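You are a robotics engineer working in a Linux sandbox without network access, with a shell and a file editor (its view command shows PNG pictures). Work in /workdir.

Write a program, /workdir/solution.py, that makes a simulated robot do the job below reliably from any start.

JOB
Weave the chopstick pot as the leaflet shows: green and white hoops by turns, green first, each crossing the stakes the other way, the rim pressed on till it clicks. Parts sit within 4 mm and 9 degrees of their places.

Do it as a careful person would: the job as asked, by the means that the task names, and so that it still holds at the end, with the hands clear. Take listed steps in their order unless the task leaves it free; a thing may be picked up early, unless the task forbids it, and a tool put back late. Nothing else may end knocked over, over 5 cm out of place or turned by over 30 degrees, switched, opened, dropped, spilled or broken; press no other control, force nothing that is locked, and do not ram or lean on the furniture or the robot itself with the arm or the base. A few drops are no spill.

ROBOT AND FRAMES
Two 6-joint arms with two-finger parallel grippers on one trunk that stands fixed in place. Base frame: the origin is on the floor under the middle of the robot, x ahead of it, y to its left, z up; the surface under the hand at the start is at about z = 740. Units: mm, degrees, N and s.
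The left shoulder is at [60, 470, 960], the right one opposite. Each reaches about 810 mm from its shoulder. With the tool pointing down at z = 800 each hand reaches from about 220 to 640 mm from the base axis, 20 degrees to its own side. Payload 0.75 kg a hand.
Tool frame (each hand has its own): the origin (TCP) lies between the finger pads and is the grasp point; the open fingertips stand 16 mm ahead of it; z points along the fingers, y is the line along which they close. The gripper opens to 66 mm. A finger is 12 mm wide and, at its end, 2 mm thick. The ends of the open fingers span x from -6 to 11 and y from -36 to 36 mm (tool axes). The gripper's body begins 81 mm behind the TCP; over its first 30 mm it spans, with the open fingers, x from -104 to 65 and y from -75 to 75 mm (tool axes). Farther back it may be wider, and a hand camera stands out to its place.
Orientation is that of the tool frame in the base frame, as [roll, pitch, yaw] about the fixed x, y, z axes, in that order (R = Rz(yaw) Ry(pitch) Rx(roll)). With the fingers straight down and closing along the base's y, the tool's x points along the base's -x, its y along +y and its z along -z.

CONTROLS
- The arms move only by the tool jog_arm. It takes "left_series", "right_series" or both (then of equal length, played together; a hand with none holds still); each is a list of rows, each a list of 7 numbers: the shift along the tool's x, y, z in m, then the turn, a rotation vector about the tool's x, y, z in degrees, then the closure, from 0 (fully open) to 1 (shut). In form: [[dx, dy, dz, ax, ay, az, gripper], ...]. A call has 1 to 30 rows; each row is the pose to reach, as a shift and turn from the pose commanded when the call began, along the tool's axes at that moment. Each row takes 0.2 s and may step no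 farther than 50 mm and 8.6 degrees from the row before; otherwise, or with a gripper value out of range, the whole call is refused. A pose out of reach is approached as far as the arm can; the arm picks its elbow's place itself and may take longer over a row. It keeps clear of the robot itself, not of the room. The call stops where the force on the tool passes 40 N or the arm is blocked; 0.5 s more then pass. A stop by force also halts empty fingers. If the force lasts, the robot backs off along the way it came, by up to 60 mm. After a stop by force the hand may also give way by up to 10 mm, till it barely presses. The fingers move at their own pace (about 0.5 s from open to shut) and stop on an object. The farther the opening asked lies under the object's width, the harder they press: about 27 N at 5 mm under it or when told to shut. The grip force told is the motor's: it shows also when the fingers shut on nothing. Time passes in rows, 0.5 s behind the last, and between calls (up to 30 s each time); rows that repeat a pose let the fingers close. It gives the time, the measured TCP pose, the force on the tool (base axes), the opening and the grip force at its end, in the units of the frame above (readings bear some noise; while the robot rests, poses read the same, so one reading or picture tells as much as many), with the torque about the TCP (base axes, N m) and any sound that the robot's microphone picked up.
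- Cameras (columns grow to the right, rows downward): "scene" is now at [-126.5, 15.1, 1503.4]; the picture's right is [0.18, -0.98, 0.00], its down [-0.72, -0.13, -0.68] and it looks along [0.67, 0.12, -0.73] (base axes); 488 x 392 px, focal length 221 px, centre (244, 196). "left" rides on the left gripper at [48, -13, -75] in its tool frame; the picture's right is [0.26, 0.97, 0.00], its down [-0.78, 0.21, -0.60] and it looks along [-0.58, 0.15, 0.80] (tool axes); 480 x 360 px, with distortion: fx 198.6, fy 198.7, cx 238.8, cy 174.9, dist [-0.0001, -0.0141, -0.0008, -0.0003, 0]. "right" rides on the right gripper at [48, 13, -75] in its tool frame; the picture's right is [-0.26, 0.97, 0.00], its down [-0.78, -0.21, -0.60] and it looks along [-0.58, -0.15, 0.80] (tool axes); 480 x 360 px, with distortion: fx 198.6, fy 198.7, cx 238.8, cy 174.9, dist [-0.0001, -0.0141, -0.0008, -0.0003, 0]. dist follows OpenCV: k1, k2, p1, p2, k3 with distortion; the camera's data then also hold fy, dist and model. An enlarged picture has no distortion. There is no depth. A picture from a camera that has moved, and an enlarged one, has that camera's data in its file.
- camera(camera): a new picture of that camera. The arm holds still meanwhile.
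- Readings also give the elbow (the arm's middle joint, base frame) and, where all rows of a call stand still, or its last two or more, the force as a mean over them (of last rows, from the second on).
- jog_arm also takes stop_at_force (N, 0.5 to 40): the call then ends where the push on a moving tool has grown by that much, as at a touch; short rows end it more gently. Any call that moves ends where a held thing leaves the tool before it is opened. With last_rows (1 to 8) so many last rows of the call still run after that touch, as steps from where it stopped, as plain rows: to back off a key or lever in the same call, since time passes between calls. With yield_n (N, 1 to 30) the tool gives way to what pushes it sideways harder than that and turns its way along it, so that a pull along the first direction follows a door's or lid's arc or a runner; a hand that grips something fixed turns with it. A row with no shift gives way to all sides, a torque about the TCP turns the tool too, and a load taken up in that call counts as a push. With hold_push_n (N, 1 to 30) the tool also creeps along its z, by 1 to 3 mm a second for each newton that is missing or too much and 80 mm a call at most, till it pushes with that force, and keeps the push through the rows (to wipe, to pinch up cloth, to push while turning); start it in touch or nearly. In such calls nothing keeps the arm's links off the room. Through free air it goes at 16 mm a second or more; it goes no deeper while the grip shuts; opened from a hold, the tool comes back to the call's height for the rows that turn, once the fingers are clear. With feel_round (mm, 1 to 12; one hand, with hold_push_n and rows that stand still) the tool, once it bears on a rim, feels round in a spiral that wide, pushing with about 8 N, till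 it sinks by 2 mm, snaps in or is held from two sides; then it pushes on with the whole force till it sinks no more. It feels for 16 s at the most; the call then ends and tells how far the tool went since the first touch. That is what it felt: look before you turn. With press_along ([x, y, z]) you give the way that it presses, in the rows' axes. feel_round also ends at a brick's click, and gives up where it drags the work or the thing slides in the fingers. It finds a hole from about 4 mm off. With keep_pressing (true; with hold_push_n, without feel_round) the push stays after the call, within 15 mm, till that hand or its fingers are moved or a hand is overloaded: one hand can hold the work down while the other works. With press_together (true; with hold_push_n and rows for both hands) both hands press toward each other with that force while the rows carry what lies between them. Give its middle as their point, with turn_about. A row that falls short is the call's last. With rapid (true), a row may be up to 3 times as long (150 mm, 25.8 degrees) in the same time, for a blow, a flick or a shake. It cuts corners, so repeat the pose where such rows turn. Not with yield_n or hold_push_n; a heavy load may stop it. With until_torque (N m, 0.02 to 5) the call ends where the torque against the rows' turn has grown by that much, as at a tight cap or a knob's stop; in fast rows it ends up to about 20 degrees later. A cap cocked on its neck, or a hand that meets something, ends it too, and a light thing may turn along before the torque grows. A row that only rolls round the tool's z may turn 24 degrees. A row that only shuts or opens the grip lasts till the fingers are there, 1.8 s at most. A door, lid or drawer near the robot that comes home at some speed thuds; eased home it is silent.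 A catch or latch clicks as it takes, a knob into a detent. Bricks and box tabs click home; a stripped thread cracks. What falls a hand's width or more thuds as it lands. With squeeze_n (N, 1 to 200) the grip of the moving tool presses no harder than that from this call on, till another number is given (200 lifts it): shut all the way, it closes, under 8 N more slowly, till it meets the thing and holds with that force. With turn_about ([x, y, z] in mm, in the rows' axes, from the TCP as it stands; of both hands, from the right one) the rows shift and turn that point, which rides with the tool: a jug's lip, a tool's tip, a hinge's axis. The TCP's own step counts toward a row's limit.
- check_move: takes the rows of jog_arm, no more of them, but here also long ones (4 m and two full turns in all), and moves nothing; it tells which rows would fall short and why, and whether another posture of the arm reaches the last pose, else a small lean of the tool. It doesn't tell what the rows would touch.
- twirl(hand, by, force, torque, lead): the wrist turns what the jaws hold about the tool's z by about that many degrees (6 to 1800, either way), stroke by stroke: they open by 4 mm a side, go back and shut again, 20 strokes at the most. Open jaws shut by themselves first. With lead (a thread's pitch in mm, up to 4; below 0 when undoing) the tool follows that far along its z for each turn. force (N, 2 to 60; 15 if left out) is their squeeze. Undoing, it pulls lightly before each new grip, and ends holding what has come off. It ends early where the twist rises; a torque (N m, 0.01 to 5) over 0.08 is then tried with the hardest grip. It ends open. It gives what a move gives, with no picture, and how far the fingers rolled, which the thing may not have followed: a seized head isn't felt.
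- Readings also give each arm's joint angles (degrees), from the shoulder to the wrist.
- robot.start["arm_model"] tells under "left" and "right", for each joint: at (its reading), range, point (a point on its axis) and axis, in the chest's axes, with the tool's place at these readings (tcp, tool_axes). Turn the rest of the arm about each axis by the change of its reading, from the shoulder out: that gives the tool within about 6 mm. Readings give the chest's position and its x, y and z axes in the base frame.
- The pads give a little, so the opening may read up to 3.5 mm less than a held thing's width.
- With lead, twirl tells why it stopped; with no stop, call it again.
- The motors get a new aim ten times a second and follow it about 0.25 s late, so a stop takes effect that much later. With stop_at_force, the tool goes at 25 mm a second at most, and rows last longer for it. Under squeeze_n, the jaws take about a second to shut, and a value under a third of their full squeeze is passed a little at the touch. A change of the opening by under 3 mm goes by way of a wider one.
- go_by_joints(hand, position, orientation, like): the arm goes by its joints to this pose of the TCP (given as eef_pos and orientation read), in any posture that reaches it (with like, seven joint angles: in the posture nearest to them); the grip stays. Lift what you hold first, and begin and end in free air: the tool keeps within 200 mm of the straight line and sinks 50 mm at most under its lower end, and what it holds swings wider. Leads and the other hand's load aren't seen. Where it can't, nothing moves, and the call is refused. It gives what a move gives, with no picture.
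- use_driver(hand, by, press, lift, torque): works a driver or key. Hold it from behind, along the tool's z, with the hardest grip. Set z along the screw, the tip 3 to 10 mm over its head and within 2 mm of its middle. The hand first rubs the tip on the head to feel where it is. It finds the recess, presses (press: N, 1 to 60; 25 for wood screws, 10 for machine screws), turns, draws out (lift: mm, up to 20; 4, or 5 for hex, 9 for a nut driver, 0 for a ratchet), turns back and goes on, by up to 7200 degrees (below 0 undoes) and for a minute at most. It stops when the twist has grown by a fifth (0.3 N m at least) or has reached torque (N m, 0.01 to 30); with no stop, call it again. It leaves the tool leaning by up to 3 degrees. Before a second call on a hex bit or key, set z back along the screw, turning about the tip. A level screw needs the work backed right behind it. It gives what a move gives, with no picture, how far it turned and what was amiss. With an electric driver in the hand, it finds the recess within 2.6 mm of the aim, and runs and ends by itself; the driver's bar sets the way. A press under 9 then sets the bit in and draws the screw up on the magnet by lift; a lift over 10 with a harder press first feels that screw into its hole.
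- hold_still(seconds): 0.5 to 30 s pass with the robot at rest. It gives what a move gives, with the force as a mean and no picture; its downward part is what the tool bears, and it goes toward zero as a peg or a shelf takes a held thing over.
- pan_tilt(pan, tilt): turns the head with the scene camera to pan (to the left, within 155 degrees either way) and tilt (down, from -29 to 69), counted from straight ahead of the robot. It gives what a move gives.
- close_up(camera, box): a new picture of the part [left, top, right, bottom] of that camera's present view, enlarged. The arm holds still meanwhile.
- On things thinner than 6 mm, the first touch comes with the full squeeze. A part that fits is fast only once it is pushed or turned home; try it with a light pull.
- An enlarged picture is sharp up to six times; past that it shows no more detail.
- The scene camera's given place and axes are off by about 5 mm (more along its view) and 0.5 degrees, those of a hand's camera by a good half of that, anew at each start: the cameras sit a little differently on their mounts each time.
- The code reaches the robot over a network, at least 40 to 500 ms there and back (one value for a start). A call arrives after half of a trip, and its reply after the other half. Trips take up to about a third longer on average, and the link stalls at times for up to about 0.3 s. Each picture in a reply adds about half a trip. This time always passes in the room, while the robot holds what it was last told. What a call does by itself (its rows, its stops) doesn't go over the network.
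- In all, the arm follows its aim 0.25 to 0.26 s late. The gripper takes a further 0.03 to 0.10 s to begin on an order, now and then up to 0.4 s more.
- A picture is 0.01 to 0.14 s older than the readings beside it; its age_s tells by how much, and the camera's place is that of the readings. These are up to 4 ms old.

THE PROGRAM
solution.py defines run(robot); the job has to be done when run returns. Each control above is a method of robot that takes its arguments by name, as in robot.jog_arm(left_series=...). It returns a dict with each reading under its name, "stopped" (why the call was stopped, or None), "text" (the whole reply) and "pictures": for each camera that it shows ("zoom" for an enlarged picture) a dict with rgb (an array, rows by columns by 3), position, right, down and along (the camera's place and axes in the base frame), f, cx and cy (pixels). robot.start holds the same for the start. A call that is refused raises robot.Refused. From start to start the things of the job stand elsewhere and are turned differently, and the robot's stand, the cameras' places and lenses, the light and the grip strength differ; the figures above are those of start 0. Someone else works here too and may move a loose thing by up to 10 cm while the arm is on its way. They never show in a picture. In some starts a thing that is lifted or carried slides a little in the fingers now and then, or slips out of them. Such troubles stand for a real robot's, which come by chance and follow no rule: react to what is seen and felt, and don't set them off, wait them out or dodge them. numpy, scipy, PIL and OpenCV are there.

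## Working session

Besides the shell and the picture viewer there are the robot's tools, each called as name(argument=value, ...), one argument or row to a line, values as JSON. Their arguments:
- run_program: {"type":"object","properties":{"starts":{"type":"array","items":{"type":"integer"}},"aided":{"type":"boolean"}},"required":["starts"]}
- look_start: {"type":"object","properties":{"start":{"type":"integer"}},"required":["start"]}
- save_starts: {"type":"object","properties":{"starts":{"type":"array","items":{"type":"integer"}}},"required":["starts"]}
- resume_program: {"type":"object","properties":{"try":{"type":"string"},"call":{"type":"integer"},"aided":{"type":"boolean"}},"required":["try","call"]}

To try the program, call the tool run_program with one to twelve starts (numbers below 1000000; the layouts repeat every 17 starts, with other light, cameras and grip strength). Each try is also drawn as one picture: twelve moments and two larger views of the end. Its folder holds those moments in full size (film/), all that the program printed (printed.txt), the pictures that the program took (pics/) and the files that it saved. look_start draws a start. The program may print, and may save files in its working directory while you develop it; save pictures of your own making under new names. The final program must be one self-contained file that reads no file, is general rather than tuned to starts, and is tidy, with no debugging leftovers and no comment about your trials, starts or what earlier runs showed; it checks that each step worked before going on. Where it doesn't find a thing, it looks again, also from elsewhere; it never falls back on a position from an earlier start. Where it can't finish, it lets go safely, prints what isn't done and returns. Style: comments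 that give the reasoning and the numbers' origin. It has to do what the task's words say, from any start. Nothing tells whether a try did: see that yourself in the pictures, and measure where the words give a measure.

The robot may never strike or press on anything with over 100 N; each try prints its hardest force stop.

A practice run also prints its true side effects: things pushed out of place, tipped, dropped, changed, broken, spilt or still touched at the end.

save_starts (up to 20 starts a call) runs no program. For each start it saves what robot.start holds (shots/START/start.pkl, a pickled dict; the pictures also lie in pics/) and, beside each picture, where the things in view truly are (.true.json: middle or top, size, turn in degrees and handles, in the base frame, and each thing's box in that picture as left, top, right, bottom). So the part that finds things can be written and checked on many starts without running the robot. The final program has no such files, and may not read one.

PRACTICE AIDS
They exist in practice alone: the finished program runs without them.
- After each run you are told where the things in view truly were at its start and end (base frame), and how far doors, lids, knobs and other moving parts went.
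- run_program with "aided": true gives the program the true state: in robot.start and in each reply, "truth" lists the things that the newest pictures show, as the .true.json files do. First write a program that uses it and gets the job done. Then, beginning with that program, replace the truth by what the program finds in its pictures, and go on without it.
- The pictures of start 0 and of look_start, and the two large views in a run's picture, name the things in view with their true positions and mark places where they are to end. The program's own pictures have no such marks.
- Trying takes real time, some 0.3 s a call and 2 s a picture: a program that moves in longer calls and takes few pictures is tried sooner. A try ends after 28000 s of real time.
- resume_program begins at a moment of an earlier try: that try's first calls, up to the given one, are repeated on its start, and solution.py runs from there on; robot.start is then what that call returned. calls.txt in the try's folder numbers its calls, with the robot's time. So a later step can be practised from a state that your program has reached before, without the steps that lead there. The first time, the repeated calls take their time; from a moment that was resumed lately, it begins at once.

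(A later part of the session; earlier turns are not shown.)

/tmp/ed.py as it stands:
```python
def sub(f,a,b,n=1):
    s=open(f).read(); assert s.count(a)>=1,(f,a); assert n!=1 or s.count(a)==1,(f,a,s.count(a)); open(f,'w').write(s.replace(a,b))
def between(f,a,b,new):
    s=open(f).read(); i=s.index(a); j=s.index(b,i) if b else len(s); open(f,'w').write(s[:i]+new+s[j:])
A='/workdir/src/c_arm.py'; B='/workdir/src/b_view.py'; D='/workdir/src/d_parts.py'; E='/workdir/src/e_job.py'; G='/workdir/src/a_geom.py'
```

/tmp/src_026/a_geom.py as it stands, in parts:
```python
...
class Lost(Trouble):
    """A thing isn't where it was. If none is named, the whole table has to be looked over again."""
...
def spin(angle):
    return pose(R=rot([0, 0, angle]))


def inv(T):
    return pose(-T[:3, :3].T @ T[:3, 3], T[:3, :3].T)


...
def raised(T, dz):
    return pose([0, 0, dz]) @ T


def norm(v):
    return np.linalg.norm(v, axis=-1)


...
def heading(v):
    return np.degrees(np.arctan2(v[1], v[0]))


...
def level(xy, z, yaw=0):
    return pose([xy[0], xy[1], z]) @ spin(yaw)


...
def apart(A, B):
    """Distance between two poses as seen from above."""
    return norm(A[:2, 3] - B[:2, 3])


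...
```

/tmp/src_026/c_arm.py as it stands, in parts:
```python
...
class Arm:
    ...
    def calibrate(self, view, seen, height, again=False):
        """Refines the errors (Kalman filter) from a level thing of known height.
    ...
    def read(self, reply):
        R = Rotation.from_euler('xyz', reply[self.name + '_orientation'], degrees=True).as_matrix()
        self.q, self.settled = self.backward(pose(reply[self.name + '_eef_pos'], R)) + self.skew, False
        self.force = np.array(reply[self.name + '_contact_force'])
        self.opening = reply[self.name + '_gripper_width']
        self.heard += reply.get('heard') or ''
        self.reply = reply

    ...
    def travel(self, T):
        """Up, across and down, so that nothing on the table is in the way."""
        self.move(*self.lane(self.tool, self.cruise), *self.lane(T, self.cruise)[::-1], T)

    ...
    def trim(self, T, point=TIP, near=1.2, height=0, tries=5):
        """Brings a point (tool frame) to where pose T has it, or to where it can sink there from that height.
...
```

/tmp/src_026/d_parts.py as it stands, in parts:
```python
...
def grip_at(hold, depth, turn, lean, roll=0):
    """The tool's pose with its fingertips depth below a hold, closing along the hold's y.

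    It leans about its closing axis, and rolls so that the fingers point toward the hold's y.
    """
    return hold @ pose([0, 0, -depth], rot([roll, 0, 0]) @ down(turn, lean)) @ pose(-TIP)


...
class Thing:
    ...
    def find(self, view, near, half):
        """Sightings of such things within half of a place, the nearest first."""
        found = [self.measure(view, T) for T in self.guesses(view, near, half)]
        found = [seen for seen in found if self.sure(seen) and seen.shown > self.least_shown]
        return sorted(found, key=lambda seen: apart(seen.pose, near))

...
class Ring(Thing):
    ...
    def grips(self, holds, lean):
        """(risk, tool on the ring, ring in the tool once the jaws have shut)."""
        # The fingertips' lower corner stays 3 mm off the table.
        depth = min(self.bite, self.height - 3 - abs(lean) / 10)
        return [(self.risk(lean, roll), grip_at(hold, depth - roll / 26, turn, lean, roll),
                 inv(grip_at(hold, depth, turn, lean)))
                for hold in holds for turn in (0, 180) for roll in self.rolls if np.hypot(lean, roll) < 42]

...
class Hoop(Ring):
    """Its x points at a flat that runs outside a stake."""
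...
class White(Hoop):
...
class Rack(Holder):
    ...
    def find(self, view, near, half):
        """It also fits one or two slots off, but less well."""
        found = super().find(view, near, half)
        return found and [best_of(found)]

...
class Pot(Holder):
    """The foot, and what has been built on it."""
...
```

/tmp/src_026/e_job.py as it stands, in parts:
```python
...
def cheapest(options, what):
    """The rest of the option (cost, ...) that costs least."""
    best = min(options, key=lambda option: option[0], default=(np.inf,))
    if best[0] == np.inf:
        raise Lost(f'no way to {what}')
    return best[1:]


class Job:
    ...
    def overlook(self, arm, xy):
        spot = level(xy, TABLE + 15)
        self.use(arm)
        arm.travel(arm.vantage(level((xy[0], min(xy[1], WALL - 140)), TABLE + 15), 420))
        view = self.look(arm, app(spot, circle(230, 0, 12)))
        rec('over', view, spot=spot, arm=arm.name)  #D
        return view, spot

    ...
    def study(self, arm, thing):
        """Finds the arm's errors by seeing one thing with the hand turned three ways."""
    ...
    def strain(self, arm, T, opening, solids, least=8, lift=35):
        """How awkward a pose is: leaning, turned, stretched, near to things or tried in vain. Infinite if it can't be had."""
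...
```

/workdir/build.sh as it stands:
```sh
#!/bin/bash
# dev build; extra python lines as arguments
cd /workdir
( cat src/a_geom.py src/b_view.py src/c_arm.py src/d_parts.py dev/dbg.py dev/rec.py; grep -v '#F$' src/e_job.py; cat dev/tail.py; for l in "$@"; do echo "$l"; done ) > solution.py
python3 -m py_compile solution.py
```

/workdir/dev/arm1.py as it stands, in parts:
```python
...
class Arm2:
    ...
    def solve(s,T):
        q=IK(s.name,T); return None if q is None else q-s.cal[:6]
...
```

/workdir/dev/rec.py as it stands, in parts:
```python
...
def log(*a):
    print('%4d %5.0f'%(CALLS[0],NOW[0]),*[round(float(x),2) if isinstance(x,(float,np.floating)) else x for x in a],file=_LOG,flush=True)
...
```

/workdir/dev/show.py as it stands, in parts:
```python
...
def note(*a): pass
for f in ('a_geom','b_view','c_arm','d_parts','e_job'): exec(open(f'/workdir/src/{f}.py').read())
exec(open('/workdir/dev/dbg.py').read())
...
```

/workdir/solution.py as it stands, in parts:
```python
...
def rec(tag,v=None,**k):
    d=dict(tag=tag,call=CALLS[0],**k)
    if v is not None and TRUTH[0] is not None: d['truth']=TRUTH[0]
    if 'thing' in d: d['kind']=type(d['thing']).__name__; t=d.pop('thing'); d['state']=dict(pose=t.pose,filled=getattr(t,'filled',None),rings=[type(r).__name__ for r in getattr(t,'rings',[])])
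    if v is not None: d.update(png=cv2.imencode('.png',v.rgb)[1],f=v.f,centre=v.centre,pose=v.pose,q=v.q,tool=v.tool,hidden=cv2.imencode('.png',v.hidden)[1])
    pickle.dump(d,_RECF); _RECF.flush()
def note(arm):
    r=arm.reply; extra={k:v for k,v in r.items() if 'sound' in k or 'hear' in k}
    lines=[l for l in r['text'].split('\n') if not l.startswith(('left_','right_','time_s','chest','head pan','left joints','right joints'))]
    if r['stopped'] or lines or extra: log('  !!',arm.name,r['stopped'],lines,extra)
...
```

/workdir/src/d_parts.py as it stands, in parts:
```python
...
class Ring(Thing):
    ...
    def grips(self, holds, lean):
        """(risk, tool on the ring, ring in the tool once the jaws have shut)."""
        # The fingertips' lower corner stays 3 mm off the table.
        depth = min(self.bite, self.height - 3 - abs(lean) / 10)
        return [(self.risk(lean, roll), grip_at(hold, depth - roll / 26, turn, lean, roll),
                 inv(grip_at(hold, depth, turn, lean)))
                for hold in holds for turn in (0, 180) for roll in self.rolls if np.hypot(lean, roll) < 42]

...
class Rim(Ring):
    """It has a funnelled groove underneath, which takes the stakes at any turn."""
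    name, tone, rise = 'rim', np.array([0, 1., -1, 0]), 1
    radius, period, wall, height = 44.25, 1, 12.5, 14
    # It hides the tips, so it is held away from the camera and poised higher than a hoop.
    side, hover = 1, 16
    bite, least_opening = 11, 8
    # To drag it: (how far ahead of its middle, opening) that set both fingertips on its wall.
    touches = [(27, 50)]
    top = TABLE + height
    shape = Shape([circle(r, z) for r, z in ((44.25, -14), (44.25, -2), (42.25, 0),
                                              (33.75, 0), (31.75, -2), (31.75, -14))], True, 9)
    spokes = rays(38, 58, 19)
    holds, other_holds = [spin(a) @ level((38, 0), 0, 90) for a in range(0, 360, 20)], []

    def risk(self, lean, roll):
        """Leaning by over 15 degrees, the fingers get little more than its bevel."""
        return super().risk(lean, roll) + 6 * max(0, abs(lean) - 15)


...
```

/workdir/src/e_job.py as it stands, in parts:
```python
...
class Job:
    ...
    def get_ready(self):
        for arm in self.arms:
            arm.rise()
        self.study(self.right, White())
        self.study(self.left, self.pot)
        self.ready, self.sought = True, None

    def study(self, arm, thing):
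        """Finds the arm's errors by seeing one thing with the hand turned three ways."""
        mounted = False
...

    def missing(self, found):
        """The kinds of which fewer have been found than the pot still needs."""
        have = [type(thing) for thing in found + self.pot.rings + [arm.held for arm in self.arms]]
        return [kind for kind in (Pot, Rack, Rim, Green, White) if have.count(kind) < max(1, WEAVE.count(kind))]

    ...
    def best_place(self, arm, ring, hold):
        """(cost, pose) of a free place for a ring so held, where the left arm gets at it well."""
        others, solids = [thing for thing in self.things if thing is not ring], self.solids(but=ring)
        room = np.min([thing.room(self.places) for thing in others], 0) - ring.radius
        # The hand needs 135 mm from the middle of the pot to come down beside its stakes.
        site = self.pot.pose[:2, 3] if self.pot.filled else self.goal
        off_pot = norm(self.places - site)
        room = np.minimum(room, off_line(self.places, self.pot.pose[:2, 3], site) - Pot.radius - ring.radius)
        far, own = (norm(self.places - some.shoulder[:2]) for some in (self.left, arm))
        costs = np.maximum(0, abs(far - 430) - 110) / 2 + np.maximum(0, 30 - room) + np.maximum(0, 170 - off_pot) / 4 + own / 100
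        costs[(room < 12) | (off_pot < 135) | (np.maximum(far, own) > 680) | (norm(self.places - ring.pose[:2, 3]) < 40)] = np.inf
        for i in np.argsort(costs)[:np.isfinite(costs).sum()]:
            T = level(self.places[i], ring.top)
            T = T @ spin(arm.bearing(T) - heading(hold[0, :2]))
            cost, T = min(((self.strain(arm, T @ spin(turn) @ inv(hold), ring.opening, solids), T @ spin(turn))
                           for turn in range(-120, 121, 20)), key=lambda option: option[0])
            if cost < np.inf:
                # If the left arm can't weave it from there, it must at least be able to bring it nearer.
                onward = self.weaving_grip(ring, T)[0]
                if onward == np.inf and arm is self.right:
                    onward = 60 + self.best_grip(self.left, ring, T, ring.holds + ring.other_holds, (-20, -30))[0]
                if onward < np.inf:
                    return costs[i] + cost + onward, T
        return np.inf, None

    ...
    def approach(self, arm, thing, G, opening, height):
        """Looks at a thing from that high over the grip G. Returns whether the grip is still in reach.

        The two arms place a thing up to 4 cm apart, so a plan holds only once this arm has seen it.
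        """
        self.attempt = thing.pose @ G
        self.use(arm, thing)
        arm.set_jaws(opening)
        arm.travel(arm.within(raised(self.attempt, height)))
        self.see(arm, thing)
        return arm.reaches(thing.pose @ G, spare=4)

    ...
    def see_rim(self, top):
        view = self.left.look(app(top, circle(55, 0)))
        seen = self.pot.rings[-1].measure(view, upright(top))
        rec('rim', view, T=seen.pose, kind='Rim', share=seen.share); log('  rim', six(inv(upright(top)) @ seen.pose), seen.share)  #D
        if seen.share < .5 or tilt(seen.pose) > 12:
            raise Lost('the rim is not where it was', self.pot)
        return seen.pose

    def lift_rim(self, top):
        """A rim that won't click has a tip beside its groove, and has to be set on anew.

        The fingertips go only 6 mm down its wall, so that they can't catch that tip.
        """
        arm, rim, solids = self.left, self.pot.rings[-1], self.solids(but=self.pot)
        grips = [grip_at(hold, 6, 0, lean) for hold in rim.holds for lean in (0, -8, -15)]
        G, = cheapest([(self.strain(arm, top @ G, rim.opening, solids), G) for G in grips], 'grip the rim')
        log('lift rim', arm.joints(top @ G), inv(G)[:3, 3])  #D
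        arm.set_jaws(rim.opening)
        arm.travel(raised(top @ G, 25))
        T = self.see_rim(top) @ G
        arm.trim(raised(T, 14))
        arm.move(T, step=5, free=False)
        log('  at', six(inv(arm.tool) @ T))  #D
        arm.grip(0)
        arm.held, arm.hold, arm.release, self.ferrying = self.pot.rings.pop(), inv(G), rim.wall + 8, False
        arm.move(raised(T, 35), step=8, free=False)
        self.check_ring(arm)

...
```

```bash
cd /workdir; cat > /tmp/e3.py <<'EOF'
exec(open('/tmp/ed.py').read())
sub(E,'''        self.study(self.right, White())
        self.study(self.left, self.pot)
        self.ready, self.sought = True, None
''','''        self.study(self.right, White())
        rights = self.hoops_between(self.right)
        self.study(self.left, Pot())
        self.match_waists(self.hoops_between(self.left), rights)
        self.ready, self.sought = True, None
''')
sub(E,'''    def missing(self, found):''','''    def hoops_between(self, arm):
        """Where an arm sees the white hoops that lie midway between the two."""
        view, spot = self.overlook(arm, (360, -40))
        return [arm.calibrate(view, seen, Hoop.top)[:2, 3] for seen in White().find(view, spot, 230)]

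    def match_waists(self, lefts, rights):
        """Level things don't show an error at the waist, so the arms may place the same hoop 45 mm apart.

        The two errors (2 degrees or so) are set by least squares from the sightings (good to 8 mm).
        """
        known, told = np.eye(2) / 2 ** 2, np.zeros(2)
        for a, b in itertools.product(lefts, rights):
            if norm(a - b) < 55:
                slopes = np.stack([np.radians([[0, -1], [1, 0]]) @ (a - arm.shoulder[:2]) * arm.side for arm in self.arms], 1)
                known, told = known + slopes.T @ slopes / 8 ** 2, told + slopes.T @ (b - a) / 8 ** 2
                log('  pair', a, b - a)  #D
        log('waists', np.linalg.solve(known, told), len(lefts), len(rights))  #D
        for arm, turn in zip(self.arms, np.linalg.solve(known, told)):
            arm.base[0][0] += turn

    def missing(self, found):''')
sub(E,'''        costs = np.maximum(0, abs(far - 430) - 110) / 2 + np.maximum(0, 30 - room) + np.maximum(0, 170 - off_pot) / 4 + own / 100
''','''        # The right arm leaves 15 mm more, as it has not seen the things round the place itself.
        tight = np.maximum(0, 30 + 15 * (arm is self.right) - room) + np.maximum(0, 170 - off_pot) / 4
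        costs = np.maximum(0, abs(far - 430) - 110) / 2 + tight + own / 100
''')
sub(E,"The two arms place a thing up to 4 cm apart, so a plan holds only once this arm has seen it.",
      "From afar, or by the other arm, a thing is placed a centimetre or two off; a plan may not survive that.")
# the rim: deeper grips; off the pot between two stakes
sub(D,'''stays 3 mm off the table.
        depth = min(self.bite, self.height - 3 - abs(lean) / 10)''','''stays 2 mm off the table.
        depth = min(self.bite, self.height - 2 - abs(lean) / 10)''')
sub(D,"bite, least_opening = 11, 8","bite, least_opening = 12, 8")
sub(D,"[spin(a) @ level((38, 0), 0, 90) for a in range(0, 360, 20)], []","[spin(22.5 * k) @ level((38, 0), 0, 90) for k in range(16)], []")
sub(E,'''            raise Lost('the rim is not where it was', self.pot)
        return seen.pose
''','''            raise Lost('the rim is not where it was', self.pot)
        return seen.pose @ spin(heading((inv(seen.pose) @ top)[:3, 0]))
''')
sub(E,'''        The fingertips go only 6 mm down its wall, so that they can't catch that tip.''','''        The fingers take it midway between two stakes, so that they can't catch that tip.''')
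sub(E,'''        grips = [grip_at(hold, 6, 0, lean) for hold in rim.holds for lean in (0, -8, -15)]
        G, = cheapest([(self.strain(arm, top @ G, rim.opening, solids), G) for G in grips], 'grip the rim')
''','''        G, = cheapest([(self.strain(arm, top @ G, rim.opening, solids) + risk, G)
                       for lean in (0, -8) for risk, G, _ in rim.grips(rim.holds[1::2], lean)], 'grip the rim')
''')
sub(E,"        arm.trim(raised(T, 14))\n","        arm.trim(raised(T, rim.bite + 8))\n")
sub(E,"        arm.travel(raised(top @ G, 25))\n        T = self.see_rim","        arm.travel(raised(top @ G, 35))\n        T = self.see_rim")
EOF
python3 /tmp/e3.py && ./build.sh && python3 dev/undef.py | grep -v "unused local"; cat dev/plan_test.py | head -70
```

```text
unused def draw
unused def save
unknown attr arm __dict__ 1116
unknown attr arm __dict__ 1116
unknown attr arm __dict__ 1116
unknown attr job __dict__ 1118
exec(open('/workdir/dev/show.py').read().split("if __name__")[0])
import pickle
sys.path.insert(0,'/workdir/dev'); from layouts import things
RIMS=pickle.load(open('/workdir/dev/rims.pkl','rb')); RIMS[11]=np.array([645,-50.])
class Fake: pass
def setup(s,seed=0):
    rng=np.random.default_rng(seed+s*100); r=Fake(); r.start=pickle.load(open(f'/workdir/shots/{s}/start.pkl','rb'))
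    J=Job(r); th=things(s); st=np.array([t['centre'] for t in th if 'stake' in t['name']])
    f=[t for t in th if 'foot' in t['name']][0]; J.pot.pose=level(f['centre'],766,f['yaw']+rng.uniform(0,45))
    J.rack.pose=level(st.mean(0),770,heading(st[-1]-st[0]))
    hs=sorted([t for t in th if 'hoop' in t['name']],key=lambda t:-t['centre'][1])
    for i,t in enumerate(hs):
        h=(Green if i<4 else White)(); h.pose=level(t['centre'],h.top,rng.uniform(0,90)); J.rings.append(h)
    h=Rim(); h.pose=level(RIMS[s],h.top); J.rings.append(h)
    mid=np.mean([t['centre'][:2] for t in hs[4:]],0)
    while 1:
        p=mid+rng.uniform([-20,-200],[200,100])
        if all(t.room(p)>62 for t in J.things) and norm(p-J.right.shoulder[:2])<600: break
    h=White(); h.pose=level(p,h.top,rng.uniform(0,90)); J.rings.append(h)
    if seed:
        for t in J.things: t.pose[:2,3]+=rng.normal(0,4,2)
    J.chart(); return J,rng
def simulate(s,seed=0,shove=None):
    t0=time.time(); J,rng=setup(s,seed); out=[]; L=J.left
    if shove:
        t=[t for t in J.things if t.name==shove][0]
        while 1:
            p=t.pose[:2,3]+85*way(rng.uniform(0,360))[:2]
            if all(o.room(p)>t.radius+5 for o in J.things if o is not t): break
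        t.pose[:2,3]=p; out.append('shoved to %.0f %.0f'%tuple(p))
    def take_ring(ring,arm,G,hold,ferrying=False):
        J.rings.remove(ring); lean='%d/%d'%(round(180-tilt(hold)),round(180-tilt(G)))
        if ferrying:
            c,T=J.best_place(arm,ring,hold); ring.pose=T; J.rings.append(ring); out.append(f'{ring.name[0]}{arm.name[0].upper()}{lean}>{L.distance(T):.0f}')
        else:
            n=len(J.pot.rings); c=min(J.strain(arm,J.pot.pose@level((0,0),143,t)@inv(hold),10,J.solids(J.pot),lift=25) for t in range(45*n,45*n+360,max(ring.period,30)))
            J.pot.rings.append(ring); out.append(f'[{ring.name[0]}{lean}]' if c<40 else f'[{ring.name[0]}{lean}:{c:.0f}]')
    def drag(thing,arm,goal,T,opening):
        out.append(f'drag-{thing.name[0]}{arm.name[0].upper()}{norm(goal-thing.pose[:2,3]):.0f}/{180-tilt(T):.0f}>{norm(goal-L.shoulder[:2]):.0f}'); thing.pose[:2,3]=goal
    J.take_ring=take_ring; J.drag=drag
    try:
        for i in range(12):
            if L.distance(J.pot.pose)>NEAR_ENOUGH: J.fetch_foot()
        out.append('pot%.0f'%L.distance(J.pot.pose))
        while J.rack.filled:
            k,G,o=J.best_stake(); c,j,turn=J.best_slot(inv(G),o); J.rack.filled.remove(k); J.pot.filled.add(j)
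            out.append(f'{j}'+('w' if o>10 else '')+(f'/{180-tilt(G):.0f}' if tilt(G)<179 else ''))
        for i in range(30):
            if len(J.pot.rings)==9: break
            J.take_next_ring()
    except Trouble as e: out.append('FAIL '+str(e))
    print(s,' '.join(out).replace('0/0',''),'%.0fs'%(time.time()-t0),flush=True)
if __name__=='__main__':
    for s in (eval(sys.argv[1]) if len(sys.argv)>1 else range(17)): simulate(s,int(sys.argv[2]) if len(sys.argv)>2 else 0,sys.argv[3] if len(sys.argv)>3 else None)
```

```bash
cd /workdir; nproc; (python3 dev/plan_test.py "range(0,17,2)" 1 > /tmp/p1.txt 2>&1 &  python3 dev/plan_test.py "range(1,17,2)" 1 > /tmp/p2.txt 2>&1; wait); cat /tmp/p1.txt /tmp/p2.txt | sort -n
```

```text
2
0 drag-fL5>505 pot505 5 4 6 3 7 2 0 1 [g] [w15/15] [g] wR>532 [w] [g] wR>532 [w] [g] wR>532 [w] drag-rR103/35>590 [r15/15] 38s
1 drag-fL106/10>495 pot495 5 6 4 7 3 0 2 1 [g] [w0/18] [g] wR>612 [w8/8] [g] wR>612 [w8/13] [g15/18] wR>612 wL>321 [w] drag-rR201/30>591 [r15/15] 45s
2 drag-fL92/0>500 pot500 2 1 3 0 4 7 5 6 [g] [w] [g] wR12/12>584 [w] [g] wR>584 [w] [g] wR12/12>584 [w] rR12/12>584 [r] 32s
3 pot480 7 6 0 5 1 4 2 3 [g] [w] [g] [w15/15] [g] wR>537 [w] [g] wR>537 [w] drag-rR169/25>496 [r] 28s
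4 pot475 7 6 0 5 1 4 2 3 [g] [w] [g] [w15/18] [g] wR>587 [w] [g] wR>587 [w8/8] drag-rR98/0>599 [r] 34s
5 gL>380 drag-fL166/10>502 pot502 0 1 7 2 6 3 5/9 4/18 [g] [w] [g] wR>532 [w] [g] wR>532 [w] [g] wR>532 [w] drag-rR125/35>625 [r15/15] 45s
6 drag-fL113/5>501 pot501 3 2 4 1 5 0 6 7 [g] [w8/13] [g] wR>563 [w] [g] wR>563 [w] [g] wR>561 [w] rR>561 [r] 38s
7 gL>330 drag-fL33/0>495 pot495 0 7 1 6 2 5 3 4 [g] wR>546 [w] [g] wR>546 [w] [g] wR>546 [w] [g] wR>546 [w] drag-rR241/30>539 [r] 51s
8 pot456 4 3 5 2 6 1 7 0 [g] [w] [g] [w] [g] wR>531 [w] [g] wR>531 [w] rR>536 [r] 32s
9 gL>383 drag-fL161/20>498 pot498 0 1 7 2 6 3/9 5w/24 4w/24 [g] wR12/12>592 [w8/8] [g] wR22/22>592 [w] [g] wR12/12>592 [w8/8] [g] wR>603 [w8/8] drag-rR207/20>582 [r8/8] 44s
10 drag-fL34/0>505 pot505 4 5 3 6 2 7 1 0 [g] [w0/10] [g] [w15/15] [g] wR>551 [w] [g] wR>551 [w] drag-rL138/25>540 [r] 29s
11 gL12/12>569 gL22/22>656 drag-fL193/25>497 pot497 1 2 0 3 7 4/18 6w/24 5w/24 [g] [w15/23] [g] wR>668 [w15/18] [g] wR12/12>592 [w] [g15/18] wR>634 [w8/13] drag-rR228/35>559 [r] 52s
12 drag-fL142/20>496 pot496 6 7 5 0 4 1 3 2w/24 [g] [w8/13] [g] [w8/20] [g] wR>634 [w15/15] [g] wR>634 [w15/15] drag-rR156/25>623 [r15/15] 32s
13 drag-fL127/15>496 pot496 2 3 1 4 0 5 7 6 [g] [w15/15] [g] wR>595 [w0/10] [g] wR>595 [w0/10] [g] wR>595 [w] drag-rR239/15>587 [r15/15] 38s
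14 drag-fL59/0>495 pot495 5 4 6 3 7 2 0 1 [g] [w0/10] [g] [w15/23] [g] wR>591 wL>321 [w] [g] wR>591 [w] drag-rR192/10>583 [r8/8] 40s
15 pot485 3 4 2 5 1 6 0 7 [g] [w8/8] [g] [w15/15] [g8/8] wR>539 [w] [g15/15] wR>539 [w] rR>539 [r] 21s
16 pot488 7 0 6 1 5 2 4 3 [g] [w] [g] [w] [g] wR>539 [w] [g] wR>539 [w] drag-rL193/30>495 [r] 25s
```

```bash
cd /workdir; cat > src/head.txt <<'EOF'
"""Weaves the chopstick pot: eight stakes into the foot, green and white hoops by turns, then the rim.

The arms' readings are off by several millimetres and degrees, and a slot takes a stake from only
1.1 mm off. So every part is measured by laying its outline onto an enlarged picture of a hand
camera, and each such sighting also corrects the arm's readings. The work goes in steps that
check their own result; a step that fails raises a Trouble, and the next ones put it right.
"""
EOF
cat > final.sh <<'EOF'
#!/bin/bash
cd /workdir
python3 - "${1:-solution.py}" <<'PY'
import re,sys
parts=[open(f'src/{f}.py').read() for f in ('a_geom','b_view','c_arm','d_parts','e_job')]
parts=['\n'.join(l[:-4] if l.endswith('  #F') else l for l in p.split('\n') if not l.endswith('#D')).strip('\n') for p in parts]
s=open('src/head.txt').read()+'\n\n\n'.join(parts)+'\n'
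s=re.sub(r'\n\n\n+( +\S)',r'\n\n\1',s)
open(sys.argv[1],'w').write(s)
PY
python3 -m py_compile "${1:-solution.py}" && python3 dev/undef.py "${1:-solution.py}" | grep -v "unused local"
grep -n "log(\|rec(\|note(\|#D\|#F\|checkpoint\|truth" "${1:-solution.py}"; wc -l "${1:-solution.py}"
EOF
chmod +x final.sh; ./final.sh /tmp/final.py; ./build.sh; rm -rf /tmp/src_027; cp -r src /tmp/src_027; cp solution.py /tmp/solution_027.py
```

```text
unused def run
212:        log = np.log(cv2.GaussianBlur(self.rgb.astype(np.float32), (0, 0), .8) + 12)
1863 /tmp/final.py
```

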